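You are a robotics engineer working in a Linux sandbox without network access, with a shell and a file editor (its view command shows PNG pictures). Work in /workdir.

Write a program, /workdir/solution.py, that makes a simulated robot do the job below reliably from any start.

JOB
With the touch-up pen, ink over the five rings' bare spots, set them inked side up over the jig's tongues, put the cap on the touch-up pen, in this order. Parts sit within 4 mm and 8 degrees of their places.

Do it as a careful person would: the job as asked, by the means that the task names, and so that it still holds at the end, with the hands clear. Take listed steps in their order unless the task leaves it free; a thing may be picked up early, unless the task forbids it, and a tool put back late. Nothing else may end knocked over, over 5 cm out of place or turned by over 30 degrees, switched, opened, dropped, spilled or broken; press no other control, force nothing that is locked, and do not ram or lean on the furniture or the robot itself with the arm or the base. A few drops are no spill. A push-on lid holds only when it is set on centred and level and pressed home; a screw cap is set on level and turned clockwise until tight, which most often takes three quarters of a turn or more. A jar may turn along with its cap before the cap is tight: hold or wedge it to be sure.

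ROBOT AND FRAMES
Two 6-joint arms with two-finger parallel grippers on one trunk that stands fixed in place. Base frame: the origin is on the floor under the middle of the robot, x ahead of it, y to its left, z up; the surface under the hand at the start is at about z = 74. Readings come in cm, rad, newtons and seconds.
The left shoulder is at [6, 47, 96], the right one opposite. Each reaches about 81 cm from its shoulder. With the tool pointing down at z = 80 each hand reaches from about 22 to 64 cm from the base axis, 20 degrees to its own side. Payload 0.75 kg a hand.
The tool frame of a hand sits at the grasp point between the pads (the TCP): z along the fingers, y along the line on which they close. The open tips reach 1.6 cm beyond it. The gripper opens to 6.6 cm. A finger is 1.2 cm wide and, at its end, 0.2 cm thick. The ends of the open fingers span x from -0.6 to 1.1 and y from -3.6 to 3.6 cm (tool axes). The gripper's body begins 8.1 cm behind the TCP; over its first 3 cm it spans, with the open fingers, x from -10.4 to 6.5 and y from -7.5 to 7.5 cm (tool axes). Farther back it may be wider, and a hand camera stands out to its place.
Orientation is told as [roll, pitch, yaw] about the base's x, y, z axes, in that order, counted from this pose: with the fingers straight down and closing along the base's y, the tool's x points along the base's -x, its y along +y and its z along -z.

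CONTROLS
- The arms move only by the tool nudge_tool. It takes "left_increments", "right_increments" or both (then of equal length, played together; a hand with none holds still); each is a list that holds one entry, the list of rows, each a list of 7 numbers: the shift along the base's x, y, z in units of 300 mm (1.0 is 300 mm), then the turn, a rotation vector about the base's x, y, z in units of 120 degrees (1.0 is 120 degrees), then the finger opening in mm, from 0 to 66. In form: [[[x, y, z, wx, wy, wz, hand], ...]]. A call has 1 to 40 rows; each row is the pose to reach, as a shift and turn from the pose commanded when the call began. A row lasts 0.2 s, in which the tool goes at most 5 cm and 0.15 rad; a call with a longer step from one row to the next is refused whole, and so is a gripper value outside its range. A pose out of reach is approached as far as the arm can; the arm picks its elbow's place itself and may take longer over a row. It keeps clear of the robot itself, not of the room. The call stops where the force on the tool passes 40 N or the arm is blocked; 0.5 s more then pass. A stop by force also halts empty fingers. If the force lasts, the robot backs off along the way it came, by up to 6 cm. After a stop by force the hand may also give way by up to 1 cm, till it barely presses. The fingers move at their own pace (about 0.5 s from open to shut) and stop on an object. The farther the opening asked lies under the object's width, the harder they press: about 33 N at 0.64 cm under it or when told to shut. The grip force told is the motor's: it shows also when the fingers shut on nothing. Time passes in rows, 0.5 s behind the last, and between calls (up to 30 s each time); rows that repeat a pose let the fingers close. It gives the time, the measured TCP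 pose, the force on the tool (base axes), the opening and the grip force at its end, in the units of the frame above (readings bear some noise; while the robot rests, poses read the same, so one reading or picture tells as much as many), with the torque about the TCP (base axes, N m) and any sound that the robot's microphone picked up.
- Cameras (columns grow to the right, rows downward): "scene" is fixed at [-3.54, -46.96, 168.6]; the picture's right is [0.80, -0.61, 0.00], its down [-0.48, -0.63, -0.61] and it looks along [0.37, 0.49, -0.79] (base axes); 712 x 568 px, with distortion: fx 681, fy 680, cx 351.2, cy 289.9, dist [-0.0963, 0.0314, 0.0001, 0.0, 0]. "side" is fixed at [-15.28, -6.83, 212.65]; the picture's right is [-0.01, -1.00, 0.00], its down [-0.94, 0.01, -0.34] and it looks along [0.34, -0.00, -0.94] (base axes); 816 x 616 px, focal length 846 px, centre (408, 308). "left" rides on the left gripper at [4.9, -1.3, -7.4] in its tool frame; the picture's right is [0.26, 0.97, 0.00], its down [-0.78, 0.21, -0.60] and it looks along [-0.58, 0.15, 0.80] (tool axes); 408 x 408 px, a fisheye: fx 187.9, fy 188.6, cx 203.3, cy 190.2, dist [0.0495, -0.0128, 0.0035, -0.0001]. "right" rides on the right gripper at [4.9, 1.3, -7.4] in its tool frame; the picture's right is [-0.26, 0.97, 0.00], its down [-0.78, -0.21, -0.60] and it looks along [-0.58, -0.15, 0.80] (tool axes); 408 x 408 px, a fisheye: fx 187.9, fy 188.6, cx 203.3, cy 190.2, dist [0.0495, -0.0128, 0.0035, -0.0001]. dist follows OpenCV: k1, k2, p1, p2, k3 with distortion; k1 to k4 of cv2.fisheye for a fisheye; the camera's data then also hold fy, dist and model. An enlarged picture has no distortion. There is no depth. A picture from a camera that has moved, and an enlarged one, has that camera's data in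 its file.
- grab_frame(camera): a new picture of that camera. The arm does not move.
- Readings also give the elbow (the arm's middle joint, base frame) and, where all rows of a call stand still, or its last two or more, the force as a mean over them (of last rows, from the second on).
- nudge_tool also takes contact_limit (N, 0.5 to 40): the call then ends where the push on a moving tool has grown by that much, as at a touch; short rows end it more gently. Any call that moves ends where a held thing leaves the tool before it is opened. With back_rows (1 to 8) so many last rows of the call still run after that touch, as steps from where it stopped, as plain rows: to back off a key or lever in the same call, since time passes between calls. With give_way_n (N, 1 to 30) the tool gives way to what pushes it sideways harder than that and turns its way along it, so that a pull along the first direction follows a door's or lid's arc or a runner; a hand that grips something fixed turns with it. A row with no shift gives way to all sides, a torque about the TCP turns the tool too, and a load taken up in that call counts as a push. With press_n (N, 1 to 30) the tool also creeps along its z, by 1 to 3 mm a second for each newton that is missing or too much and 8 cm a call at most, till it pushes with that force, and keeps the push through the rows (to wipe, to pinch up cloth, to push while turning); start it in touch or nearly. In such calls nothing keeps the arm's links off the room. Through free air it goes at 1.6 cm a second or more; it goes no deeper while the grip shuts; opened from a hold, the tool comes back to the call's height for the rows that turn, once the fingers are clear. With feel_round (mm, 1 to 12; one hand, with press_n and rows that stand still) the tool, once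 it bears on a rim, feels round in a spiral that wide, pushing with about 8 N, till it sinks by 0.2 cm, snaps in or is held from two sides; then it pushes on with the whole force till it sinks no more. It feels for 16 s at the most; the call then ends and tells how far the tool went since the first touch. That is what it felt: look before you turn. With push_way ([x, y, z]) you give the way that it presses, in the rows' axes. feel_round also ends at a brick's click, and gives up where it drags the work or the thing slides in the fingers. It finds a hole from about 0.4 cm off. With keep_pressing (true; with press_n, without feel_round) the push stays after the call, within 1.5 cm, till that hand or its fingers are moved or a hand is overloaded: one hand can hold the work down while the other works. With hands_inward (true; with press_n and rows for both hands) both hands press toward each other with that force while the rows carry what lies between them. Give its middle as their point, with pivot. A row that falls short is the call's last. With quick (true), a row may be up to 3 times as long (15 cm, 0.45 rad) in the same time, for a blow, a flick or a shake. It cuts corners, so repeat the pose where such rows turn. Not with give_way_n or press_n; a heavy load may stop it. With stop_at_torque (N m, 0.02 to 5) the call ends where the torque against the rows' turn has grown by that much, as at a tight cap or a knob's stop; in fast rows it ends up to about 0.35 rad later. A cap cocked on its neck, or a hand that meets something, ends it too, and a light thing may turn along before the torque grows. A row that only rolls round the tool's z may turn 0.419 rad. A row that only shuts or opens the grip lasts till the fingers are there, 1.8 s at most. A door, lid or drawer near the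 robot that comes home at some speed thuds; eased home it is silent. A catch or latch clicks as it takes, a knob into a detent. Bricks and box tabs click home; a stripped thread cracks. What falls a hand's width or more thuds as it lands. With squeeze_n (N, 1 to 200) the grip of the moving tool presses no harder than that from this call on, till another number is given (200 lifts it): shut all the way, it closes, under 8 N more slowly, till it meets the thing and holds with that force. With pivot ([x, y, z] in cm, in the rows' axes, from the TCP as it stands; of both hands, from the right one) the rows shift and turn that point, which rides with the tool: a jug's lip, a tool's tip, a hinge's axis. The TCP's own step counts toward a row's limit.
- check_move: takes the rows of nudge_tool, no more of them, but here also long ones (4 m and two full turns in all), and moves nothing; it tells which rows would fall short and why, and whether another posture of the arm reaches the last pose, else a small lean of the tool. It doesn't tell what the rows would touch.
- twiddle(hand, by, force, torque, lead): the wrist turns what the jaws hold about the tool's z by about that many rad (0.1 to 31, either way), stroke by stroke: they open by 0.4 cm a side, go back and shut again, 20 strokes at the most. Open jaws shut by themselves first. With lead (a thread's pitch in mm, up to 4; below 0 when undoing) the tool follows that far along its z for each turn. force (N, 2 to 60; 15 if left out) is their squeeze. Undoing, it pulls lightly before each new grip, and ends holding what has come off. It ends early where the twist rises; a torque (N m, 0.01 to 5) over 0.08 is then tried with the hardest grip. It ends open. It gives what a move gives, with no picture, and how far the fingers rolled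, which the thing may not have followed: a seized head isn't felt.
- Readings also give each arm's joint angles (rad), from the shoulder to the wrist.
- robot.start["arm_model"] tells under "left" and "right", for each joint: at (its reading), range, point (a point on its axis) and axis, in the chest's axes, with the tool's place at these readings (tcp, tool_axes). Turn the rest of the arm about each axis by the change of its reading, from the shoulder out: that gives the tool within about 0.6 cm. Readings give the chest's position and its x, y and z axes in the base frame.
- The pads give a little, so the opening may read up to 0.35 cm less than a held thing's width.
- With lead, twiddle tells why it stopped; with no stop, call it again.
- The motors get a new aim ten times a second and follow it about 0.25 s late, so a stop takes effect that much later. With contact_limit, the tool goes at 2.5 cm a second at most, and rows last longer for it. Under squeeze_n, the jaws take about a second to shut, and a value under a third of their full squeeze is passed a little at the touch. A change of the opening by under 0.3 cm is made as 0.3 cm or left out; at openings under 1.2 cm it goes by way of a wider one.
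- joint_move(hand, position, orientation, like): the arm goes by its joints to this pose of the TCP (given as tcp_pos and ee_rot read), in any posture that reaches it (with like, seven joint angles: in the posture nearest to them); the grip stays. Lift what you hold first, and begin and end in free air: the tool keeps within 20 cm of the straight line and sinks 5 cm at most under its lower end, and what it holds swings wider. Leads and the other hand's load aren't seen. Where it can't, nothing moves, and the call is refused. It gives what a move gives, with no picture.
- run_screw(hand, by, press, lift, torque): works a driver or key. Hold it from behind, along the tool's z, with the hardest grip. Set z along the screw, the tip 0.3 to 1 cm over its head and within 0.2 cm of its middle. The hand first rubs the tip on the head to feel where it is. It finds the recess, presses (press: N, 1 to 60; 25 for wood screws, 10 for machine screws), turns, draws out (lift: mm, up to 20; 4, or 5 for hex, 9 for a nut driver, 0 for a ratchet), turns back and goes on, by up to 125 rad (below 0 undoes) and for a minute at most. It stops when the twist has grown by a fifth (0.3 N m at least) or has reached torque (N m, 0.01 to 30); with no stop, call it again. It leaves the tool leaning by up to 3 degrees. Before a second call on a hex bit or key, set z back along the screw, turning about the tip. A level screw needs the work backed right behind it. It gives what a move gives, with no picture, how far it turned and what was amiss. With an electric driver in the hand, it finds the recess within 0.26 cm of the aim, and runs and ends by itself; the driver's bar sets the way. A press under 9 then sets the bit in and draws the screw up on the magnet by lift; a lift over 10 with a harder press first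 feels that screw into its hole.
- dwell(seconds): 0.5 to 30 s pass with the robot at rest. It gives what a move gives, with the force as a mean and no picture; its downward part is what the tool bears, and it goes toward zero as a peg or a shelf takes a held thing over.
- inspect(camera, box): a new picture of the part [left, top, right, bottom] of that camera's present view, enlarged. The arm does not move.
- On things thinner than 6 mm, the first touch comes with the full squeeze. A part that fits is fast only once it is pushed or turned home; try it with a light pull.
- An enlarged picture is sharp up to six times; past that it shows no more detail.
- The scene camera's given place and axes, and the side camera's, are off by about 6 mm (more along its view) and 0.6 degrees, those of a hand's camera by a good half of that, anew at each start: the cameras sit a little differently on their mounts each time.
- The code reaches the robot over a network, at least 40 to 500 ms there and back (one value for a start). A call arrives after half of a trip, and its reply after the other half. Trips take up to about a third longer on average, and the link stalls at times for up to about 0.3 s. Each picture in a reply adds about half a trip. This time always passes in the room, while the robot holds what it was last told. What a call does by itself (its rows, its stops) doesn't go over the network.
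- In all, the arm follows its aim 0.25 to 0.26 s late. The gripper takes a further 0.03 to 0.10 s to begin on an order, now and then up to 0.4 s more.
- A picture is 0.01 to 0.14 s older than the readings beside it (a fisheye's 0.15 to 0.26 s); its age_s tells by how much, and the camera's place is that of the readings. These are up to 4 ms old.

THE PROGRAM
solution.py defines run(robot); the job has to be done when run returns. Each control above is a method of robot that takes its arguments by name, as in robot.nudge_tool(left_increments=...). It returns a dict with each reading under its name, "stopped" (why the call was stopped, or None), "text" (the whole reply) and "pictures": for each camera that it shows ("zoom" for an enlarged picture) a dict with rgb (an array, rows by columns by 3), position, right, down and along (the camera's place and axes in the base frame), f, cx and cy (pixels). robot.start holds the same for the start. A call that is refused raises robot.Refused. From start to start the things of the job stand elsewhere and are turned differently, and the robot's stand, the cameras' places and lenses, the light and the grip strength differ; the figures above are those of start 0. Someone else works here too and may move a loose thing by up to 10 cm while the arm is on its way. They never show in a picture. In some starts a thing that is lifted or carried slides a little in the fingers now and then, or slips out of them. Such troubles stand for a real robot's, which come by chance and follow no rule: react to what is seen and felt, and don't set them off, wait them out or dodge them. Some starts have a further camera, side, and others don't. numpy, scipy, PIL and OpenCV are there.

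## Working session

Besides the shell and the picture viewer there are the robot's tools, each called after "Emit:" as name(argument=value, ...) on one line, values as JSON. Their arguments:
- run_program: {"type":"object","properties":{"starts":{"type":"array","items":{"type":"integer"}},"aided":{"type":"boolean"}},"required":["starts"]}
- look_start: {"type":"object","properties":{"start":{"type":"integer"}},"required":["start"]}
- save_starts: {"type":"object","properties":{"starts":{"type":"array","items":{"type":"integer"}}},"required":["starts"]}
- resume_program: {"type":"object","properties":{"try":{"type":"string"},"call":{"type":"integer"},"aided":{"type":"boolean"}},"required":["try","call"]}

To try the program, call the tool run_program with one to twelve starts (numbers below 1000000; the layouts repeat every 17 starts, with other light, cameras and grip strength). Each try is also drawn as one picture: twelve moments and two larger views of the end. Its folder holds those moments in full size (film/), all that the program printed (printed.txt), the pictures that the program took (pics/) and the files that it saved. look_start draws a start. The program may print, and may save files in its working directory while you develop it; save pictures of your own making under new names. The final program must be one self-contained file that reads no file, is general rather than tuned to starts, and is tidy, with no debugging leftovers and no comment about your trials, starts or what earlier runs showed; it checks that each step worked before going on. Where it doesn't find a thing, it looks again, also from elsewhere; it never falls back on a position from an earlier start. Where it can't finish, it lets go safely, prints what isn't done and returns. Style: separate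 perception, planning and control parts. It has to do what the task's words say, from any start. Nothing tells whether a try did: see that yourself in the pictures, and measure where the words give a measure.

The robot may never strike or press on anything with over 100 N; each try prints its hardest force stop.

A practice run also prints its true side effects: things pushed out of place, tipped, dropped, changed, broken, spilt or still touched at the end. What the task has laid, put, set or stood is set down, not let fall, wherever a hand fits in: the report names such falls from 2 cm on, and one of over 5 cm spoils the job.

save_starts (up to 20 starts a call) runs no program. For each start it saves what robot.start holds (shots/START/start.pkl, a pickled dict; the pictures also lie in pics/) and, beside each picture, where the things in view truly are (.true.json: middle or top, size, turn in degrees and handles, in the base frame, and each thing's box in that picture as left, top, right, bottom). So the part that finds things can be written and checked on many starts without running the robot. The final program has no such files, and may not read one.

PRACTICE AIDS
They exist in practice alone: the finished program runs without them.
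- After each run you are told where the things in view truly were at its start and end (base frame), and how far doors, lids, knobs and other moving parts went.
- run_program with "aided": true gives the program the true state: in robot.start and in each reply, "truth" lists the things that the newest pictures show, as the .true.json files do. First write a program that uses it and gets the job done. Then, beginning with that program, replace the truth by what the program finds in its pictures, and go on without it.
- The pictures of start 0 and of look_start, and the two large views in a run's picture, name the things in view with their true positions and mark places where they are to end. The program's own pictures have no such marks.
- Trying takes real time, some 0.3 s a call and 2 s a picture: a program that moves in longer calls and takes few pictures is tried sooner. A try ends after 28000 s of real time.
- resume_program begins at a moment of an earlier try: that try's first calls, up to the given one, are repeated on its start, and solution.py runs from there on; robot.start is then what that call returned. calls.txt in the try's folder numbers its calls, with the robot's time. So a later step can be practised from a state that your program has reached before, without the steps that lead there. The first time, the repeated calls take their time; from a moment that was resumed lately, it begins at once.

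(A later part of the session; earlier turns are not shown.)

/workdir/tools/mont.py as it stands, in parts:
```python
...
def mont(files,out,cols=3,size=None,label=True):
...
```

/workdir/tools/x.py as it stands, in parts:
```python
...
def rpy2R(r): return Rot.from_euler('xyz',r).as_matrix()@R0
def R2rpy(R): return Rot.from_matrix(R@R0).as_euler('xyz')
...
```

```bash
cd /workdir; cat tools/ef.py tools/fitjig.py tools/kin.py tools/mont.py; cat shots/0/pics/000_scene.true.json | head -80
```

```text
"""dev edge fitting"""
import numpy as np, cv2, pickle
from scipy.ndimage import map_coordinates, gaussian_filter1d
from scipy.optimize import least_squares
from scipy.spatial.transform import Rotation as Rot
from x import project, camR
def pc(p,C):
    q=dict(p,position=np.zeros(3),right=np.array([1.,0,0]),down=np.array([0,1.,0]),along=np.array([0,0,1.]))
    return project(q,C)
def samp(F,uv): return map_coordinates(F,[uv[...,1]-.5,uv[...,0]-.5],order=1,mode='nearest')
def blue(rgb):
    f=rgb.astype(np.float32); return f[...,2]-1.05*f[...,0]
def seg(a,b,n,trim=0.0):
    a=np.array(a,float);b=np.array(b,float);L=np.linalg.norm(b-a)
    t=np.linspace(trim/L,1-trim/L,n)[:,None]; return a+(b-a)*t, np.tile((b-a)/L,(n,1))
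def search(F,uv,nrm,w,pol,sig=0.8):
    s=np.arange(-w-2,w+2.01,0.5)
    t=np.stack([-nrm[:,1],nrm[:,0]],1)
    P=uv[:,None]+s[None,:,None]*nrm[:,None]
    prof=sum(samp(F,P+k*t[:,None]) for k in(-1.5,0,1.5))/3
    g=gaussian_filter1d(prof,sig*2,axis=1,order=1,mode='nearest')*2
    g=np.where(pol[:,None]==0,np.abs(g),g*pol[:,None])
    sc=g*np.exp(-.5*(s/w)**2*.7); sc[:,:3]=-1e9; sc[:,-3:]=-1e9
    i=sc.argmax(1); r=np.arange(len(i))
    for _ in range(2):
        i=np.clip(i+np.where(g[r,i+1]>g[r,i],1,np.where(g[r,i-1]>g[r,i],-1,0)),2,len(s)-3)
    a,b,c=g[r,i-1],g[r,i],g[r,i+1]
    d=np.clip(.5*(a-c)/np.minimum(a-2*b+c,-1e-6),-1,1)
    return s[i]+.5*d,b
def draw(p,uv,scale=3,uv2=None):
    im=cv2.resize(p['rgb'],None,fx=scale,fy=scale,interpolation=cv2.INTER_CUBIC)
    for u in uv: cv2.circle(im,(int(u[0]*scale*16-8),int(u[1]*scale*16-8)),16,(255,0,0),-1,cv2.LINE_AA,4)
    if uv2 is not None:
        for u in uv2: cv2.circle(im,(int(u[0]*scale*16-8),int(u[1]*scale*16-8)),14,(0,255,0),-1,cv2.LINE_AA,4)
    return im
import sys; sys.path.insert(0,'/workdir/tools')
from ef import *
from x import *
from mont import mont
D0=dict(h=.6,lx0=-3.55,lx1=-2.22,ly=9.51,tx=0.15,pitch=7.6,ta=.515,tb=1.555,tz=3.0,ba=.755,bb=1.8,bz=2.62,L=20.5,W=3.75,rb=.1)
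def hidden(X,c,d):
    # boxes of the tongues
    out=np.zeros(len(X),bool); v=c-X+1e-9
    for k in range(-2,3):
        for lo,hi in (([d['tx']-d['ba']+.1,k*d['pitch']-d['bb']+.1,0],[d['tx']+d['ba']-.1,k*d['pitch']+d['bb']-.1,d['bz']-.05]),([d['tx']-d['ta']+.03,k*d['pitch']-d['tb']+.03,0],[d['tx']+d['ta']-.03,k*d['pitch']+d['tb']-.03,d['tz']-.03])):
            t0=(np.array(lo)-X)/v; t1=(np.array(hi)-X)/v
            a=np.minimum(t0,t1).max(1); b=np.maximum(t0,t1).min(1)
            out|=(a<b)&(b>0.004)
    return out
def edges(d,c):
    E=[]
    def add(a,b,n,hi,kind,trim=.15,ok=True):
        X,T=seg(a,b,n,trim); E.append((X,T,np.tile(hi,(n,1)),np.full(n,kind),np.full(n,ok)))
    L,W,h=d['L'],d['W'],d['h']
    for s in(-1,1):
        rb=d['rb']
        for ax,half,oth,n in((0,W,L,60),(1,L,W,14)):
            near=c[ax]*s>half; a=np.arctan2(half-c[ax]*s,c[2]); u=half-rb+rb*np.cos(a); z=(rb if near else h-rb)+rb*np.sin(a)
            A=np.array([0,0,z]);B=A.copy();A[ax]=B[ax]=s*u;A[1-ax]=-oth;B[1-ax]=oth; add(A,B,n,np.eye(3)[ax]*s,int(near),.4)
        add([d['lx0'],s*d['ly'],h],[d['lx1'],s*d['ly'],h],6,[0,-s,0],2)
    add([d['lx1'],-d['ly'],h],[d['lx1'],d['ly'],h],30,[-1,0,0],2); add([d['lx0'],-d['ly'],h],[d['lx0'],d['ly'],h],30,[1,0,0],2)
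    for k in range(-2,3):
        o=np.array([d['tx'],k*d['pitch'],0])
        for s in(-1,1):
            add(o+[s*d['ta'],-d['tb'],d['tz']],o+[s*d['ta'],d['tb'],d['tz']],8,[-s,0,0],3)
            add(o+[-d['ta'],s*d['tb'],d['tz']],o+[d['ta'],s*d['tb'],d['tz']],5,[0,-s,0],3)
            n=np.array([s*(d['tz']-d['bz']),0,d['ba']-d['ta']]); n/=np.linalg.norm(n); v=c-o-[s*d['ba'],0,d['bz']]; v/=np.linalg.norm(v)
            add(o+[s*d['ba'],-d['bb'],d['bz']],o+[s*d['ba'],d['bb'],d['bz']],8,[-s*.5,0,1],4,ok=n@v>.25)
            n=np.array([0,s*(d['tz']-d['bz']),d['bb']-d['tb']]); n/=np.linalg.norm(n); v=c-o-[0,s*d['bb'],d['bz']]; v/=np.linalg.norm(v)
            add(o+[-d['ba'],s*d['bb'],d['bz']],o+[d['ba'],s*d['bb'],d['bz']],5,[0,-s*.5,1],4,ok=n@v>.25)
    return [np.concatenate(v) for v in zip(*E)]
def measure(p,R,c,d,w,kinds=(0,1,2,3,4)):
    """R: cam axes in jig frame, c: cam pos in jig frame"""
    X,T,Hh,K,ok=edges(d,c)
    C=(X-c)@R; uv=pc(p,C); t=pc(p,(X+.02*T-c)@R)-uv; t/=np.linalg.norm(t,axis=1)[:,None]+1e-12
    n=np.stack([-t[:,1],t[:,0]],1); pol=np.sign(((pc(p,(X+.02*Hh-c)@R)-uv)*n).sum(1))
    H,W=p['rgb'].shape[:2]
    ok=ok&(C[:,2]>1)&(uv[:,0]>6)&(uv[:,1]>6)&(uv[:,0]<W-6)&(uv[:,1]<H-6)&~hidden(X,c,d)&np.isin(K,kinds)
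    if 'F' not in p:
        p['F']=p['rgb'][...,0].astype(np.float32)
        b=cv2.GaussianBlur(p['rgb'].astype(np.float32),(0,0),1)
        p['dark']=cv2.dilate(((b.max(2)<85)&(b[...,2]-b[...,0]<16)).astype(np.uint8),np.ones((7,7),np.uint8))
        p['dark']=cv2.morphologyEx(((b.max(2)<85)&(b[...,2]-b[...,0]<16)).astype(np.uint8),cv2.MORPH_OPEN,np.ones((5,5),np.uint8)); p['dark']=cv2.dilate(p['dark'],np.ones((9,9),np.uint8))
    ok&=samp(p['dark'].astype(np.float32),uv)<.1
    i=np.where(ok)[0]
    s,g=search(p['F'],uv[i],n[i],w,pol[i]); k=g>2.5
    return i[k],(uv[i]+s[:,None]*n[i])[k],n[i][k],K[i][k]
def posefit(p,R,c,d,ws,kinds=(0,1,2,3),prior=(.1,3)):
    Ra,ca=R.copy(),c.copy()
    for w in ws:
        i,m,n,K=measure(p,R,c,d,w,kinds if w<5 else (0,1,2))
        if len(i)<20: return None
        X=edges(d,c)[0][i]
        def f(v):
            Rn=Rot.from_rotvec(v[:3]).as_matrix()@R; cn=c+v[3:]
            return np.r_[((pc(p,(X-cn)@Rn)-m)*n).sum(1),Rot.from_matrix(Rn@Ra.T).as_rotvec()/prior[0]*w*.3,(cn-ca)/prior[1]*w*.3]
        r=least_squares(f,np.zeros(6),loss='cauchy',f_scale=max(.4,w*.2),x_scale=[.05]*3+[1]*3)
        R=Rot.from_rotvec(r.x[:3]).as_matrix()@R; c=c+r.x[3:]
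    res=f(r.x)[:-6]
    cov=np.linalg.inv(r.jac.T@r.jac)*.3**2
    return R,c,res,K,cov
if __name__=='__main__':
    out={}
    for run in sys.argv[1:]:
        D=pickle.load(open(f'/workdir/runs/{run}/log.pkl','rb')); L=D['log']
        J=np.array([t for t in D['start']['truth'] if t['name']=='drying jig'][0]['centre']); J[2]=74
        ims=[]; V=[]; last=None
        for k,e in enumerate(L):
            p=e['pic']
            if e['tag']=='kin': r=posefit(p,camR(p),p['position']-J,D0,(20,14,10,6,4,2.5,2)); last=r
            elif e['tag']=='tongue' and last: r=posefit(p,last[0],last[1],D0,(6,4,2.5,2),prior=(.003,.1))
            elif e['tag']=='jig': r=posefit(p,camR(p),p['position']-J,D0,(60,40,20,10,6,4,2.5,2),prior=(.01,1))
            else: continue
            if r is None: print(k,'fail'); continue
            R,c,res,K,cov=r
            print(k,e['cam'],e['tag'],len(res),round(np.mean(np.abs(res)<.7),2),np.round(np.degrees(Rot.from_matrix(R@camR(p).T).as_rotvec()),2),np.round(c+J-p['position'],2),np.round(np.degrees(np.sqrt(np.diag(cov)[:3])),2))
            V.append(dict(k=k,R=R,c=c,good=np.mean(np.abs(res)<.7),n=len(res),cov=cov))
            if len(ims)<12 and (e['tag']!='kin' or k%6==0) and p['rgb'].shape[0]==408:
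                X=edges(D0,c)[0]; i,m,n,K=measure(p,R,c,D0,2); ims.append(draw(p,pc(p,(X[i]-c)@R),1.5))
        pickle.dump(V,open(f'/workdir/runs/{run}/poses.pkl','wb'))
        mont(ims,'/tmp/m.png',4)
import sys; sys.path.insert(0,'/workdir/tools')
from x import *
from scipy.optimize import least_squares
np.set_printoptions(precision=2,suppress=True,linewidth=170)
def fk(m,q,chest):
    R=np.eye(3);t=np.zeros(3); ax=[];pt=[]
    for i in range(7):
        a=np.array(m['axis'][i]);o=np.array(m['point'][i])
        if not a.any(): ax.append(a);pt.append(o); continue
        a=a/np.linalg.norm(a); ax.append(R@a); pt.append(R@o+t+chest)
        Q=Rot.from_rotvec(a*(q[i]-m['at'][i])).as_matrix(); t=t+R@(o-Q@o); R=R@Q
    return R@m['tcp']+t+chest,R@Rot.from_matrix(np.array(m['tool_axes']).T).as_matrix(),np.array(ax),np.array(pt)
if __name__=='__main__':
  G=pickle.load(open('/tmp/G.pkl','rb'))
  for run in ('005_start0','005_start5','005_start15'):
    D=pickle.load(open(f'/workdir/runs/{run}/log.pkl','rb')); L=D['log']; S=D['start']
    J=np.array([t for t in S['truth'] if t['name']=='drying jig'][0]['centre']); J[2]=74
    for h in('left','right'):
        E=[(L[g['k']],g) for g in G if g['run']==run and L[g['k']]['cam']==h]
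        m=S['arm_model'][h]; ch=np.array(S['chest position'])
        rows=[]
        for e,g in E:
            q=np.array(e['read'][h+'_joint angles']); p,R,ax,pt=fk(m,q,ch)
            pr=np.array(e['read'][h+'_tcp_pos']); Rr=rpy2R(e['read'][h+'_ee_rot'])
            Rc=Rr.T@camR(e['pic']); tc=Rr.T@(e['pic']['position']-pr)
            Rt=g['R']@Rc.T; ptrue=g['c']+J-Rt@tc
            pcmd,Rcmd=e['cmd'][h]
            rows.append(dict(q=q,ax=ax,pt=pt,pr=pr,Rr=Rr,Rt=Rt,ptrue=ptrue))
            if run=='005_start0' and len(rows)<9: print(h,q,'fk',p-pr,np.degrees(Rot.from_matrix(R@Rr.T).as_rotvec()),'cmd',pr-pcmd,'true',ptrue-pr,np.degrees(Rot.from_matrix(Rt@Rr.T).as_rotvec()),tc)
        def design(r,mode):
            cols=[]; pr=r['pr']
            jc=[np.r_[np.cross(r['ax'][i],pr-r['pt'][i]),r['ax'][i]] for i in range(7)]
            cols+=[np.r_[r['Rr'][:,i],0,0,0] for i in range(3)]+[np.r_[0,0,0,r['Rr'][:,i]]*.01745 for i in range(3)]
            if 'j' in mode: cols+=[jc[i]*.01745 for i in(0,1,3,4,5)]
            if 'b' in mode: cols+=[np.eye(6)[i] for i in range(3)]
            if 'g' in mode:
                com=pr-r['Rr'][:,2]*12
                for i in(1,3,4,5): cols.append(jc[i]*.01745*np.cross(com-r['pt'][i],[0,0,-1])@r['ax'][i]/10 if 0 else jc[i]*.01745*(np.cross(com-r['pt'][i],[0,0,-1])@r['ax'][i])/10)
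            return np.array(cols).T
        y=np.array([np.r_[r['ptrue']-r['pr'],Rot.from_matrix(r['Rt']@r['Rr'].T).as_rotvec()] for r in rows])
        W=np.array([1,1,1,10,10,10.])
        print(run,h,len(rows),'raw std',y.std(0)*[10,10,10,57,57,57])
        for mode in('','j','jb','jbg'):
            A=np.array([design(r,mode) for r in rows])
            o=least_squares(lambda v:np.r_[((A@v-y)*W).ravel(),v*.01],np.zeros(A.shape[2]),loss='soft_l1',f_scale=.05)
            res=(A@o.x-y)*[10,10,10,57,57,57]
            print('   ',mode,np.median(np.abs(res),0)*1.48,o.x)
import sys
from PIL import Image, ImageDraw
def mont(files,out,cols=3,size=None,label=True):
    ims=[Image.open(f).convert('RGB') if isinstance(f,str) else Image.fromarray(f) for f in files]
    if size: ims=[im.resize((size,int(size*im.height/im.width)),Image.LANCZOS) for im in ims]
    w=max(i.width for i in ims);h=max(i.height for i in ims)
    rows=(len(ims)+cols-1)//cols
    W=Image.new('RGB',(cols*w,rows*h))
    d=ImageDraw.Draw(W)
    for k,im in enumerate(ims):
        W.paste(im,((k%cols)*w,(k//cols)*h))
        if label and isinstance(files[k],str): d.text(((k%cols)*w+3,(k//cols)*h+3),files[k].split('/')[-1],fill=(255,0,0))
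    W.save(out)
if __name__=='__main__':
    mont(sys.argv[4:],sys.argv[1],int(sys.argv[2]),int(sys.argv[3]) or None)
{"time_s": 0.0, "things": [{"name": "touch-up pen", "centre": [40.3, -33.3, 81.7], "size": [1.6, 1.3, 14.1], "yaw": -101.0, "tilt": 178, "foot_top_z": [74.6, 88.7], "box": [535, 434, 559, 466]}, {"name": "drying jig", "centre": [43.4, 4.0, 75.5], "size": [41.0, 7.5, 3.0], "yaw": -90.0, "tilt": 0, "foot_top_z": [74.0, 77.0], "box": [301, 226, 484, 402]}, {"name": "coated ring", "centre": [32.3, 22.8, 74.2], "size": [5.4, 3.5, 0.5], "yaw": -115.0, "tilt": 0, "foot_top_z": [74.0, 74.5], "box": [261, 256, 283, 280]}, {"name": "coated ring", "centre": [33.2, -17.9, 74.2], "size": [5.4, 3.5, 0.5], "yaw": -4.0, "tilt": 0, "foot_top_z": [74.0, 74.5], "box": [408, 415, 444, 446]}, {"name": "coated ring", "centre": [33.6, 5.6, 74.2], "size": [5.4, 3.5, 0.5], "yaw": 152.0, "tilt": 0, "foot_top_z": [74.0, 74.5], "box": [318, 316, 350, 337]}, {"name": "coated ring", "centre": [26.1, -3.3, 74.2], "size": [5.4, 3.5, 0.5], "yaw": -51.0, "tilt": 0, "foot_top_z": [74.0, 74.5], "box": [311, 376, 347, 400]}, {"name": "coated ring", "centre": [26.0, -19.6, 74.2], "size": [5.4, 3.5, 0.5], "yaw": -13.0, "tilt": 0, "foot_top_z": [74.0, 74.5], "box": [377, 451, 416, 482]}, {"name": "pen holder", "centre": [41.1, -30.1, 77.3], "size": [11.0, 6.0, 6.6], "yaw": -101.0, "tilt": 0, "foot_top_z": [74.0, 80.6], "box": [481, 416, 569, 502]}, {"name": "pen cap", "centre": [41.6, -27.2, 76.5], "size": [1.6, 1.3, 4.1], "yaw": -101.0, "tilt": 180, "foot_top_z": [74.5, 78.6], "box": [505, 427, 518, 446]}, {"name": "ring bundle", "centre": [39.6, -64.0, 76.1], "size": [5.4, 3.5, 4.2], "yaw": -75.0, "tilt": 0, "foot_top_z": [74.0, 78.2]}]}
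```

View /workdir/start0/pics/000_scene.png

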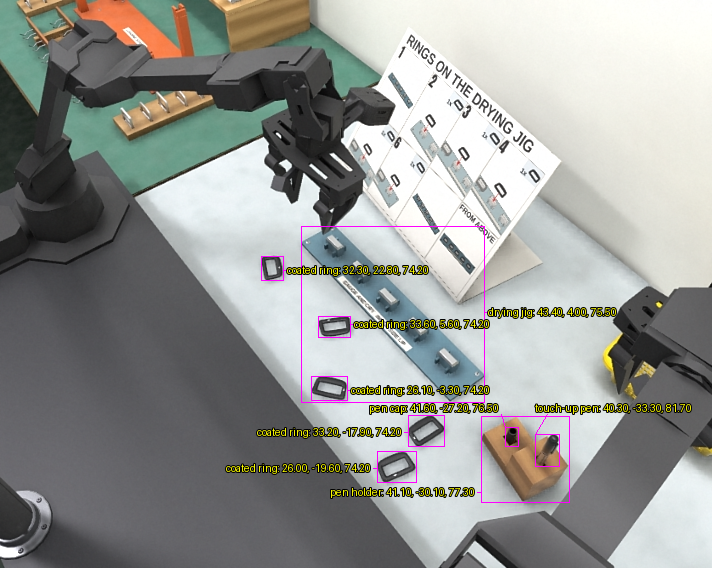

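```bash
cd /workdir; cat > /tmp/a.py <<'E'
import sys; sys.path.insert(0,'/workdir/tools')
from x import *
from mont import mont
D=pickle.load(open('runs/004_start0/log.pkl','rb'));L=D['log']
for k,e in enumerate(L): print(k,e['cam'],e['tag'],e['box'],np.round(e['pic']['position'],1),round(e['pic']['f']))
mont([L[k]['pic']['rgb'] for k in (3,5,7,9,18,19,23,25,27,29,31,33)],'/tmp/m.png',4,340)
import json
print(json.dumps({k:(v if not isinstance(v,np.ndarray) else v.tolist()) for k,v in D['start']['arm_model']['right'].items()}))
for s in range(17):
    T=json.load(open(f'shots/{s}/pics/000_side.true.json'))['things']
    g=lambda n:[t for t in T if t['name']==n]
    print(s,'jig',g('drying jig')[0]['centre'][:2],'hold',[(t['centre'][:2],t['yaw']) for t in g('pen holder')],[(*t['centre'][:2],t['yaw']) for t in g('coated ring')])
E
python /tmp/a.py
```

```text
0 side  [310, 160, 380, 215] [-15.3  -6.8 212.6] 9478
1 side  [260, 160, 330, 215] [-15.3  -6.8 212.6] 9478
2 left  None [28.7  4.7 90.2] 188
3 left  [np.float64(153.88864143182008), np.float64(77.45064086003656), np.float64(249.88864143182008), np.float64(173.45064086003657)] [28.7  4.7 90.2] 685
4 left  None [34.6  4.6 91.5] 188
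5 left  [np.float64(150.40699312862108), np.float64(93.05650752175782), np.float64(246.40699312862108), np.float64(189.05650752175782)] [34.6  4.6 91.5] 720
6 left  None [22.7  4.7 84.2] 188
7 left  [np.float64(159.1082217721055), np.float64(62.72962597138131), np.float64(255.1082217721055), np.float64(158.72962597138132)] [22.7  4.7 84.2] 644
8 left  None [28.6  7.  86.3] 188
9 left  [np.float64(154.7079481649852), np.float64(97.8270049729293), np.float64(250.7079481649852), np.float64(193.8270049729293)] [28.6  7.  86.3] 728
10 left  None [39.  18.9 91.2] 188
11 left  [np.float64(159.08316438645136), np.float64(83.41731456814301), np.float64(249.08316438645136), np.float64(173.417314568143)] [39.  18.9 91.2] 744
12 left  None [32.8 19.1 87.1] 188
13 left  [np.float64(164.34181712000088), np.float64(57.83433206690539), np.float64(254.34181712000088), np.float64(147.8343320669054)] [32.8 19.1 87.1] 664
14 left  None [41.6 29.3 88.6] 188
15 left  [np.float64(160.6635222694459), np.float64(65.65369032902112), np.float64(250.6635222694459), np.float64(155.65369032902112)] [41.6 29.3 88.5] 693
16 left  None [43.9 18.9 94.5] 188
17 left  [np.float64(155.3391486571478), np.float64(90.40702044787048), np.float64(245.3391486571478), np.float64(180.40702044787048)] [43.9 18.9 94.5] 759
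18 left  None [ 25.5  28.8 107.7] 188
19 left  [110, 120, 300, 310] [ 25.5  28.8 107.7] 324
20 left  None [ 25.5  28.9 107.7] 188
21 left  [150, 130, 230, 210] [ 25.5  28.9 107.7] 915
22 right  None [ 35.3 -32.2 101.7] 188
23 right  [np.float64(135.35047371539915), np.float64(52.97331761652343), np.float64(275.3504737153992), np.float64(192.97331761652345)] [ 35.3 -32.2 101.7] 438
24 right  [np.float64(213.18787494407923), np.float64(64.88923133572094), np.float64(293.1878749440792), np.float64(144.88923133572092)] [ 35.3 -32.2 101.7] 696
25 right  None [ 24.6 -32.1  90.9] 188
26 right  [np.float64(143.51503446537913), np.float64(93.17244990377318), np.float64(283.51503446537913), np.float64(233.17244990377318)] [ 24.6 -32.1  90.9] 481
27 right  [np.float64(215.87229368939086), np.float64(53.51564861588581), np.float64(295.87229368939086), np.float64(133.51564861588582)] [ 24.6 -32.1  90.9] 646
28 right  None [ 27.5 -25.7  88.8] 188
29 right  [np.float64(65.03603878015394), np.float64(125.84851390049926), np.float64(205.03603878015394), np.float64(265.84851390049926)] [ 27.5 -25.8  88.8] 433
30 right  [np.float64(157.47218184826949), np.float64(66.02695550212013), np.float64(237.47218184826949), np.float64(146.02695550212013)] [ 27.5 -25.8  88.8] 766
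31 right  None [ 38.2 -50.2  90.8] 188
32 right  [np.float64(165.67632100507512), np.float64(95.20405287923609), np.float64(305.6763210050751), np.float64(235.2040528792361)] [ 38.2 -50.2  90.8] 468
33 right  [np.float64(182.962804533407), np.float64(90.62314450331746), np.float64(262.962804533407), np.float64(170.62314450331746)] [ 38.2 -50.2  90.8] 835
{"at": [0.1775, -0.09564, 0.0, 1.50622, -0.00314, 1.73992, 0.17383], "range": [[-3.05433, 3.05433], [-1.81514, 1.22173], [0.0, 0.0], [0.03491, 3.10669], [-3.05433, 3.05433], [-1.8326, 2.19911], [-3.05433, 3.05433]], "point": [[6.0, -47.0, -4.81], [6.0, -47.0, 0.0], [6.0, -47.0, 0.0], [9.01, -46.46, 30.43], [28.45, -42.97, 33.63], [38.16, -41.23, 35.22], [38.08, -41.28, 24.75]], "axis": [[0.0, 0.0, 1.0], [-0.1765, 0.9843, 0.0], [0.0, 0.0, 0.0], [-0.1765, 0.9843, 0.0], [0.9717, 0.1743, 0.1597], [-0.176, 0.9844, -0.0032], [-0.0081, -0.0047, -1.0]], "slides": [false, false, false, false, false, false, false], "tcp": [38.01, -41.33, 15.25], "tool_axes": [[-1.0, -0.0022, 0.0073], [-0.0023, 1.0, -0.0046], [-0.0073, -0.0047, -1.0]]}
0 jig [43.4, 4.0] hold [([41.1, -30.1], -101.0)] [(32.3, 22.8, -115.0), (33.2, -17.9, -4.0), (33.6, 5.6, 152.0), (26.1, -3.3, -51.0), (26.0, -19.6, -13.0)]
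1 jig [48.4, 19.0] hold [([29.8, -11.4], -74.0)] [(30.6, 39.0, -63.0), (41.0, 45.7, 62.0), (38.5, 22.5, -70.0), (27.1, 9.7, 57.0), (41.7, 4.4, 115.0)]
2 jig [48.4, 14.0] hold [([45.8, -15.6], -72.0)] [(40.5, 16.0, 164.0), (38.7, 2.5, -115.0), (31.6, -15.1, 29.0), (30.7, 24.1, -61.0), (27.2, -4.2, -124.0)]
3 jig [58.4, 9.0] hold [([46.1, -21.3], -71.0)] [(37.8, 25.2, -122.0), (42.5, 38.6, -178.0), (40.8, 8.9, 122.0), (46.3, 19.4, -150.0), (37.3, -11.0, 162.0)]
4 jig [58.3, 9.0] hold [([47.7, -14.6], -88.0)] [(39.8, 23.6, -165.0), (43.2, 32.1, -41.0), (62.2, -17.6, 123.0), (48.5, 21.1, 46.0), (37.6, -26.3, -109.0)]
5 jig [48.4, 14.0] hold [([33.2, -19.2], -74.0)] [(35.8, 33.3, 127.0), (28.6, 17.0, 176.0), (33.2, -8.5, -12.0), (30.0, 6.5, 142.0), (55.3, -13.9, -147.0)]
6 jig [48.4, 9.0] hold [([47.7, -24.0], -65.0)] [(33.0, 25.5, 45.0), (25.9, 10.5, -120.0), (39.2, 0.5, -66.0), (28.9, -3.6, -173.0), (38.7, 13.4, 107.0)]
7 jig [48.4, 9.0] hold [([48.2, -20.0], -56.0)] [(39.9, 18.9, -36.0), (26.4, 6.3, -116.0), (26.8, 29.3, 132.0), (42.8, 39.0, 18.0), (36.8, 0.5, -33.0)]
8 jig [43.4, 14.0] hold [([26.0, -15.3], -90.0)] [(30.7, 39.4, -125.0), (28.7, 32.6, -2.0), (27.8, 14.7, -93.0), (43.7, -16.9, -144.0), (25.8, 1.1, -172.0)]
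9 jig [58.4, 4.0] hold [([51.1, -25.9], -83.0)] [(50.3, 31.6, 134.0), (35.1, -8.3, 23.0), (47.7, 16.5, -54.0), (38.6, -18.7, 105.0), (45.1, -9.3, 59.0)]
10 jig [48.4, 14.0] hold [([41.8, -21.9], -81.0)] [(34.1, 3.7, 169.0), (38.0, 38.8, 90.0), (30.3, -9.1, 121.0), (39.6, -5.5, 42.0), (29.7, 21.6, 126.0)]
11 jig [43.4, 24.0] hold [([36.2, -3.4], -60.0)] [(29.3, 30.8, 21.0), (32.2, 44.4, 129.0), (23.0, 13.7, 171.0), (31.0, 15.4, -158.0), (48.4, -16.0, -161.0)]
12 jig [48.4, 14.0] hold [([30.9, -17.3], -63.0)] [(34.5, 24.2, -153.0), (38.9, 5.2, 80.0), (25.0, 19.1, 94.0), (31.2, 2.7, -28.0), (56.7, -11.4, -53.0)]
13 jig [53.4, 24.0] hold [([48.6, -5.0], -73.0)] [(44.0, 36.9, 70.0), (42.5, 8.8, -10.0), (45.6, 16.4, -68.0), (33.1, 15.0, 106.0), (33.9, 1.4, -49.0)]
14 jig [53.4, 14.0] hold [([39.1, -14.8], -108.0)] [(34.5, 7.0, 133.0), (44.3, 48.8, -6.0), (44.3, 13.6, 138.0), (41.8, -1.2, 14.0), (41.3, -28.3, -47.0)]
15 jig [53.3, -1.0] hold [([37.8, -30.3], -90.0)] [(39.9, 5.7, 176.0), (32.0, 1.2, -149.0), (57.8, 24.5, -65.0), (44.0, -4.6, -92.0), (42.1, -17.2, -169.0)]
16 jig [53.3, -1.0] hold [([47.0, -28.7], -67.0)] [(45.9, 29.0, -78.0), (33.0, -15.5, 16.0), (38.0, -3.4, 112.0), (40.7, 13.3, 111.0), (37.2, -36.7, -99.0)]
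```

View /tmp/m.png

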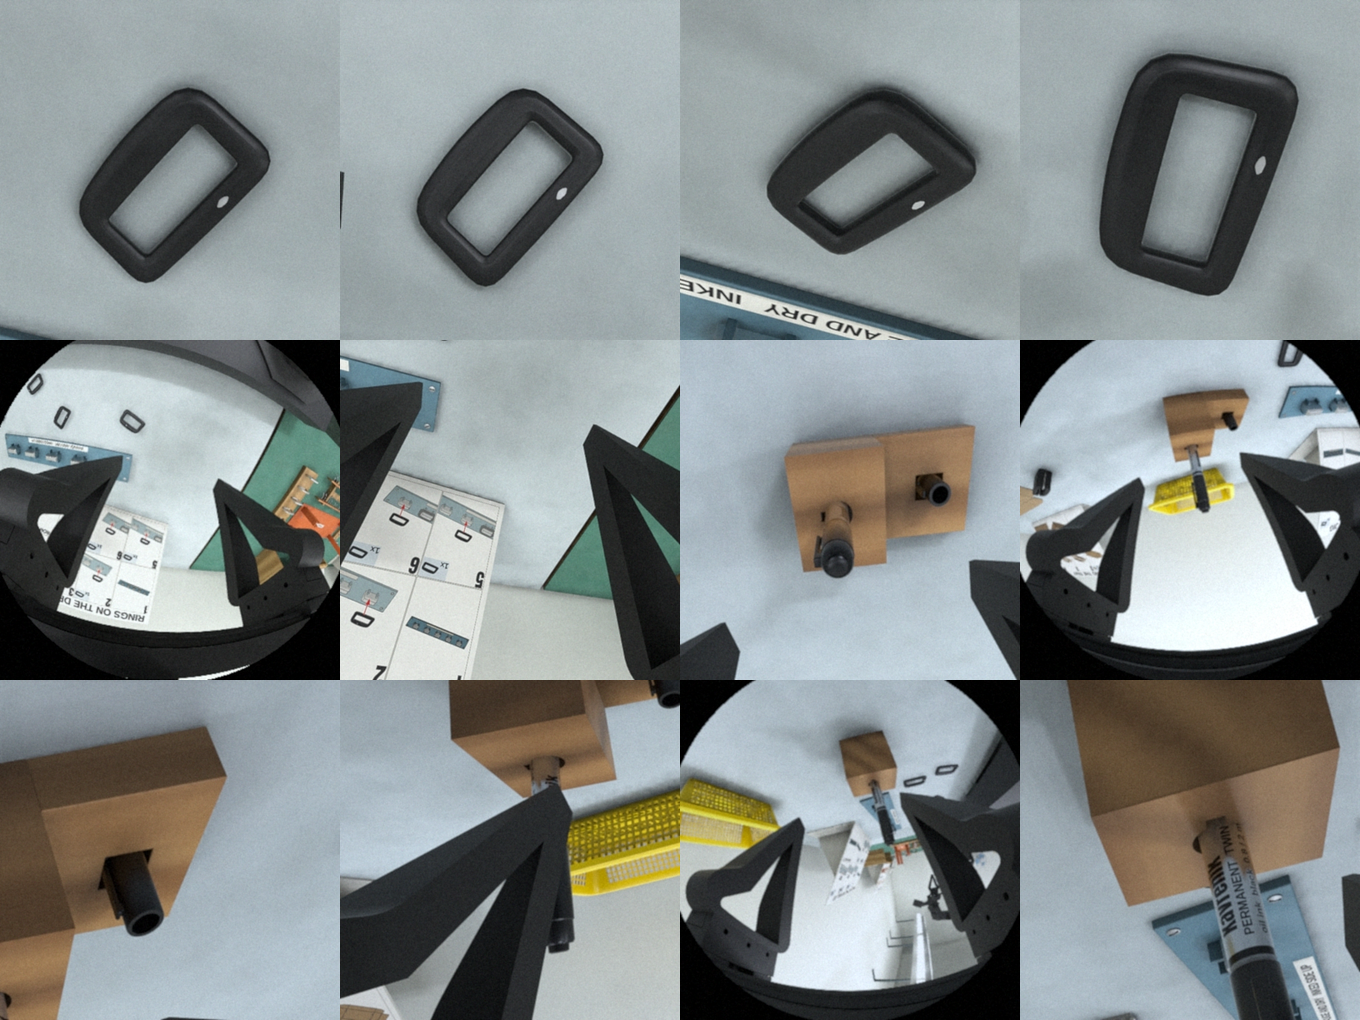

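```bash
mkdir -p /workdir/src && cd /workdir && cat > src/a_geometry.py <<'E'
"""Ink five rings, set them over the drying jig's tongues, cap the pen.

Lengths are in cm and angles in rad; poses are 4 x 4 matrices. The parts below are
geometry, perception, planning, control and the job itself.
"""
import itertools
from dataclasses import dataclass, field

import cv2
import numpy as np
from scipy.ndimage import gaussian_filter1d, map_coordinates
from scipy.optimize import least_squares, linear_sum_assignment
from scipy.spatial.transform import Rotation

# ======================================================================================
# Geometry
# ======================================================================================

TABLE = 74.0
UP = np.array([0.0, 0.0, 1.0])
JOINTS = [0, 1, 3, 4, 5, 6]
HANDS = ("left", "right")


def unit(v):
    return v / (np.linalg.norm(v, axis=-1, keepdims=True) + 1e-12)


def wrap(angle):
    return (angle + np.pi) % (2 * np.pi) - np.pi


def rot_y(a):
    c, s = np.cos(a), np.sin(a)
    return np.array([[c, 0, s], [0, 1, 0], [-s, 0, c]])


def rot_z(a):
    c, s = np.cos(a), np.sin(a)
    return np.array([[c, -s, 0], [s, c, 0], [0, 0, 1]])


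def turn(vector):
    return cv2.Rodrigues(np.array(vector, float))[0]


def turn_vector(matrix):
    return Rotation.from_matrix(matrix).as_rotvec()


def pose(position=(0, 0, 0), axes=np.eye(3)):
    out = np.eye(4)
    out[:3, :3], out[:3, 3] = axes, position
    return out


def flat_pose(x, y, yaw, z=TABLE):
    return pose((x, y, z), rot_z(yaw))


def inverse(p):
    return pose(-p[:3, :3].T @ p[:3, 3], p[:3, :3].T)


def apply(p, points):
    return np.asarray(points, float) @ p[:3, :3].T + p[:3, 3]


def shifted(p, shift):
    return pose(p[:3, 3] + shift, p[:3, :3])


def raised(p, height):
    return shifted(p, height * UP)


def nudged(p, step):
    """The pose shifted by step[:3] and turned about its own origin by step[3:]."""
    return pose(p[:3, 3] + step[:3], turn(step[3:]) @ p[:3, :3])


def difference(a, b):
    """The step for which nudged(b, step) is a."""
    return np.r_[a[:3, 3] - b[:3, 3], turn_vector(a[:3, :3] @ b[:3, :3].T)]


def yaw_of(p):
    return np.arctan2(p[1, 0], p[0, 0])


def distance(a, b):
    """Level distance between two poses."""
    return np.linalg.norm(a[:2, 3] - b[:2, 3])


def tool_axes(yaw, tilt):
    """Fingers down, leaning by tilt toward the heading yaw, away from the camera."""
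    return rot_z(yaw) @ rot_y(np.pi - tilt)


class Chain:
    """Kinematics of one arm, as its motors read it."""

    def __init__(self, model, chest):
        points = np.array(model["point"], float)[JOINTS] + chest
        at = np.array(model["at"], float)[JOINTS]
        upper = points[2] - points[1]
        self.limits = np.array(model["range"], float)[JOINTS]
        self.shoulder = points[1]
        self.upper = np.linalg.norm(upper)
        self.fore = np.linalg.norm(points[4] - points[2])
        self.hand = np.linalg.norm(np.array(model["tcp"]) + chest - points[4])
        self.bend = np.arctan2((rot_z(-at[0]) @ upper)[0], upper[2]) - at[1]

    def links(self, q):
        """Elbow, wrist and tool pose."""
        waist = rot_z(q[0])
        fore = waist @ rot_y(q[1] + q[2])
        axes = fore @ rot_z(q[3]) @ rot_y(q[4]) @ rot_z(q[5])
        elbow = self.shoulder + self.upper * (waist @ rot_y(q[1] + self.bend))[:, 2]
        wrist = elbow + self.fore * fore[:, 2]
        return elbow, wrist, pose(wrist + self.hand * axes[:, 2], axes)

    def forward(self, q):
        return self.links(q)[2]

    def solve(self, tool):
        """Joint angles with the elbow up and the wrist bent down, or None."""
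        reach = tool[:3, 3] - self.hand * tool[:3, 2] - self.shoulder
        span = np.linalg.norm(reach)
        cosine = (span**2 - self.upper**2 - self.fore**2) / (2 * self.upper * self.fore)
        if abs(cosine) >= 1:
            return None
        fold = np.arccos(cosine)
        waist = np.arctan2(reach[1], reach[0])
        lead = np.arctan2(self.fore * np.sin(fold), self.upper + self.fore * cosine)
        upper = np.arccos(reach[2] / span) - lead
        m = (rot_z(waist) @ rot_y(upper + fold)).T @ tool[:3, :3]
        return np.array([waist, upper - self.bend, fold + self.bend,
                         np.arctan2(m[1, 2], m[0, 2]), np.arccos(np.clip(m[2, 2], -1, 1)),
                         np.arctan2(m[2, 1], -m[2, 0])])
E
cat > tools/exp_fric.py <<'E'
import sys,pickle; sys.path[:0]=['/workdir/src','/workdir/tools']
from a_geometry import *
import x as XX
def run(robot):
    rng=np.random.default_rng(1); out=[]
    S=robot.start
    C={h:Chain(S['arm_model'][h],np.array([0,0,96.])) for h in HANDS}
    cmd={}; qc={}
    for h,s in (('left',1),('right',-1)):
        T=pose([35,45*s,105],tool_axes(0,0))
        r=robot.joint_move(hand=h,position=T[:3,3].tolist(),orientation=XX.R2rpy(T[:3,:3]).tolist()); cmd[h]=T; qc[h]=C[h].solve(T)
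        q=np.array(r[h+'_joint angles'])[JOINTS]; print(h,difference(C[h].forward(q),pose(r[h+'_tcp_pos'],XX.rpy2R(r[h+'_ee_rot']))),q-qc[h])
    def go(h,qs,hold=1):
        path=[]; a=qc[h]
        for b in qs:
            n=int(np.ceil(max(np.abs(b-a).max()/.05,np.linalg.norm(difference(C[h].forward(a),C[h].forward(b))[:3])/3,1)))
            path+=[a+(b-a)*k/n for k in range(1,n+1)]; a=b
        path+=[a]*hold
        for i in range(0,len(path),38):
            rows=[]
            for q in path[i:i+38]:
                T=C[h].forward(q); d=difference(T,cmd[h]); rows.append([*(d[:3]/30),*(d[3:]/np.radians(120)),66.])
            r=robot.nudge_tool(**{h+'_increments':[[[float(v) for v in w] for w in rows]]}); cmd[h]=T
            if r['stopped']: print('STOP',r['stopped'])
        qc[h]=a
        return r
    for h,s in (('right',-1),('left',1)):
        for p,yaw,tilt in (([28,35,86],0,10),([35,10,86],-40,20),([40,-5,90],-40,35),([48,5,88],0,45),([30,20,105],30,10),([40,0,100],-40,30),([45,30,90],-20,15))[:7 if h=='right' else 3]:
            q0=C[h].solve(pose([p[0],p[1]*s,p[2]],tool_axes(np.radians(yaw*s),np.radians(tilt))))
            if q0 is None: print('none',p); continue
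            for k in range(4):
                if k%2==0: d=rng.choice([-1,1],6)
                else: d=-d
                r=go(h,[q0-d*.07,q0]); q1=np.array(r[h+'_joint angles'])[JOINTS]
                r=robot.dwell(seconds=1.5); q2=np.array(r[h+'_joint angles'])[JOINTS]
                out.append((h,q0,d,q1,q2))
        go(h,[C[h].solve(pose([35,45*s,105],tool_axes(0,0)))])
    pickle.dump(out,open('fric.pkl','wb'))
E
echo "import sys; sys.path.insert(0,'/workdir/tools')
from exp_fric import run" > solution.py
```

```text
(no output)
```

Emit:
run_program(starts=[0,5,15])

```text
start 0: the program ran to its end; ended at 196 s after 84 calls; force stops 0; side effects: none; picture: runs/007_start0/film.png
truly, at the start (base frame, cm): touch-up pen middle [40.3, -33.3, 81.7], turned -101.0 degrees; drying jig middle [43.4, 4.0, 75.5], turned -90.0 degrees; coated ring middle [32.3, 22.8, 74.2], turned -115.0 degrees; coated ring middle [33.2, -17.9, 74.2], turned -4.0 degrees; coated ring middle [33.6, 5.6, 74.2], turned 152.0 degrees; coated ring middle [26.1, -3.3, 74.2], turned -51.0 degrees; coated ring middle [26.0, -19.6, 74.2], turned -13.0 degrees; pen holder middle [41.1, -30.1, 77.3], turned -101.0 degrees; pen cap middle [41.6, -27.2, 76.5], turned -101.0 degrees; ring bundle middle [39.6, -64.0, 76.1], turned -75.0 degrees
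truly, at the end (base frame, cm): touch-up pen middle [40.3, -33.3, 81.7], turned -101.0 degrees; drying jig middle [43.4, 4.0, 75.5], turned -90.0 degrees; coated ring middle [32.3, 22.8, 74.2], turned -115.0 degrees; coated ring middle [33.2, -17.9, 74.2], turned -4.0 degrees; coated ring middle [33.6, 5.6, 74.2], turned 152.0 degrees; coated ring middle [26.1, -3.3, 74.2], turned -51.0 degrees; coated ring middle [26.0, -19.6, 74.2], turned -13.0 degrees; pen holder middle [41.1, -30.1, 77.3], turned -101.0 degrees; pen cap middle [41.6, -27.2, 76.5], turned -101.0 degrees; ring bundle middle [39.6, -64.0, 76.1], turned -75.0 degrees; raw d-ring middle [37.5, 74.5, 76.6], turned -90.0 degrees; raw rectangle ring middle [33.2, 74.5, 76.5], turned -90.0 degrees; raw slider middle [28.9, 74.5, 76.5], turned -90.0 degrees; raw rectangle ring middle [41.8, 74.5, 76.5], turned -90.0 degrees; raw slider middle [46.1, 74.5, 76.5], turned -90.0 degrees; casting holder middle [39.6, 74.5, 74.8], turned -90.0 degrees
truly, parts that move: tray left inner wall turns from 90 (shut) to 0 (open) degrees: 0 at the start, 0 to 0 on the way, 0 at the end
left [-2.85779172e+01  2.23915149e+00 -1.97248927e+01 -2.26983669e-03
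  4.68543940e-04  9.37727228e-04] [ 0.14185649 -1.17947593  1.20634811  0.002       0.00453516  0.14085649]
right [-0.02228686 -0.00229681 -0.00549468  0.00023312  0.00112483  0.00013186] [ 0.00614351  0.02586319 -0.00200232 -0.003       0.00054648  0.00414351]

start 5: the program ran to its end; ended at 198 s after 84 calls; force stops 0; side effects: none; picture: runs/007_start5/film.png
truly, at the start (base frame, cm): touch-up pen middle [34.0, -22.4, 81.7], turned -74.0 degrees; drying jig middle [48.4, 14.0, 75.5], turned -90.0 degrees; coated ring middle [35.8, 33.3, 74.2], turned 127.0 degrees; coated ring middle [28.6, 17.0, 74.2], turned 176.0 degrees; coated ring middle [33.2, -8.5, 74.2], turned -12.0 degrees; coated ring middle [30.0, 6.5, 74.2], turned 142.0 degrees; coated ring middle [55.3, -13.9, 74.2], turned -147.0 degrees; pen holder middle [33.2, -19.2, 77.3], turned -74.0 degrees; pen cap middle [32.4, -16.4, 76.5], turned -74.0 degrees; ring bundle middle [44.6, -54.0, 76.1], turned -75.0 degrees; lot basket middle [74.6, -28.0, 77.5], turned -86.0 degrees; drying leaflet middle [73.5, 10.0, 87.3], turned -100.0 degrees
truly, at the end (base frame, cm): touch-up pen middle [32.3, -20.0, 81.6], turned -59.0 degrees; drying jig middle [48.4, 14.0, 75.5], turned -90.0 degrees; coated ring middle [35.8, 33.3, 74.2], turned 127.0 degrees; coated ring middle [28.6, 17.0, 74.2], turned 176.0 degrees; coated ring middle [33.2, -8.5, 74.2], turned -12.0 degrees; coated ring middle [30.0, 6.5, 74.2], turned 142.0 degrees; coated ring middle [55.3, -13.9, 74.2], turned -147.0 degrees; ring bundle middle [44.6, -54.0, 76.1], turned -75.0 degrees; tray left inner wall middle [42.6, -66.7, 74.1], turned to 0.0 degrees (shut 90.0, open 0.0); pen holder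 middle [31.6, -16.8, 77.3], turned -75.0 degrees; tray left wall top middle [42.6, -69.5, 74.1], turned to 0.0 degrees (shut 90.0, open 0.0); tray left front ear middle [33.5, -72.2, 74.1], turned to 0.0 degrees (shut 90.0, open 0.0); tray left outer wall middle [42.6, -72.3, 74.1], turned to 0.0 degrees (shut 90.0, open 0.0); pen cap middle [30.9, -14.1, 76.5], turned -73.0 degrees; tray left back ear middle [51.6, -72.2, 74.1], turned to 0.0 degrees (shut 90.0, open 0.0)
truly, parts that move: tray left inner wall turns from 90 (shut) to 0 (open) degrees: 0 at the start, 0 to 0 on the way, 0 at the end; tray left wall top turns from 90 (shut) to 0 (open) degrees: 0 at the start, 0 to 0 on the way, 0 at the end; tray left front ear turns from 90 (shut) to 0 (open) degrees: 0 at the start, 0 to 0 on the way, 0 at the end; tray left outer wall turns from 90 (shut) to 0 (open) degrees: 0 at the start, 0 to 0 on the way, 0 at the end; tray left back ear turns from 90 (shut) to 0 (open) degrees: 0 at the start, 0 to 0 on the way, 0 at the end
left [-2.12557865e+01  2.59656865e+00 -8.76257311e+00 -7.96527326e-03
  1.83438102e-04 -5.71212849e-03] [ 1.40856489e-01 -7.44353349e-01  7.70563858e-01 -2.00000000e-03
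  1.96836724e-04  1.43856489e-01]
right [ 1.00028626e-02  3.82165888e-02 -5.60683787e-02  3.74931073e-05
  1.09208448e-04  2.13210796e-03] [ 0.00814351  0.02822622 -0.00196635 -0.003       0.00014748  0.00614351]

start 15: the program ran to its end; ended at 204 s after 84 calls; force stops 0; side effects: none; picture: runs/007_start15/film.png
truly, at the start (base frame, cm): touch-up pen middle [37.7, -33.6, 81.7], turned -90.0 degrees; drying jig middle [53.3, -1.0, 75.5], turned -90.0 degrees; coated ring middle [39.9, 5.7, 74.2], turned 176.0 degrees; coated ring middle [32.0, 1.2, 74.2], turned -149.0 degrees; coated ring middle [57.8, 24.5, 74.2], turned -65.0 degrees; coated ring middle [44.0, -4.6, 74.2], turned -92.0 degrees; coated ring middle [42.1, -17.2, 74.2], turned -169.0 degrees; pen holder middle [37.8, -30.3, 77.3], turned -90.0 degrees; pen cap middle [37.8, -27.5, 76.5], turned -90.0 degrees; ring bundle middle [49.6, -69.0, 76.1], turned -75.0 degrees; lot basket middle [79.6, -43.0, 77.5], turned -86.0 degrees
truly, at the end (base frame, cm): touch-up pen middle [37.7, -33.6, 81.7], turned -90.0 degrees; drying jig middle [53.3, -1.0, 75.5], turned -90.0 degrees; coated ring middle [39.9, 5.7, 74.2], turned 176.0 degrees; coated ring middle [32.0, 1.2, 74.2], turned -149.0 degrees; coated ring middle [57.8, 24.5, 74.2], turned -65.0 degrees; coated ring middle [44.0, -4.6, 74.2], turned -92.0 degrees; coated ring middle [42.1, -17.2, 74.2], turned -169.0 degrees; pen holder middle [37.8, -30.3, 77.3], turned -90.0 degrees; pen cap middle [37.8, -27.5, 76.5], turned -90.0 degrees; raw slider middle [38.9, 69.5, 76.5], turned -90.0 degrees; raw rectangle ring middle [43.2, 69.5, 76.5], turned -90.0 degrees; raw d-ring middle [47.5, 69.5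, 76.6], turned -90.0 degrees; ring bundle middle [49.6, -69.0, 76.1], turned -75.0 degrees; raw rectangle ring middle [51.8, 69.5, 76.5], turned -90.0 degrees; casting holder middle [49.6, 69.5, 74.8], turned -90.0 degrees; raw slider middle [56.1, 69.5, 76.5], turned -90.0 degrees
left [-2.88463301e+01  2.21839301e+00 -2.04930370e+01 -3.02276609e-04
  4.69110659e-04 -3.12424394e-03] [ 0.14085649 -1.20620239  1.2331018   0.002       0.00450793  0.14185649]
right [-0.02781598 -0.01181308  0.00559788 -0.00122366  0.00152794  0.00085664] [ 0.00114351  0.03088491 -0.00220232  0.003       0.00472475 -0.00285649]
```

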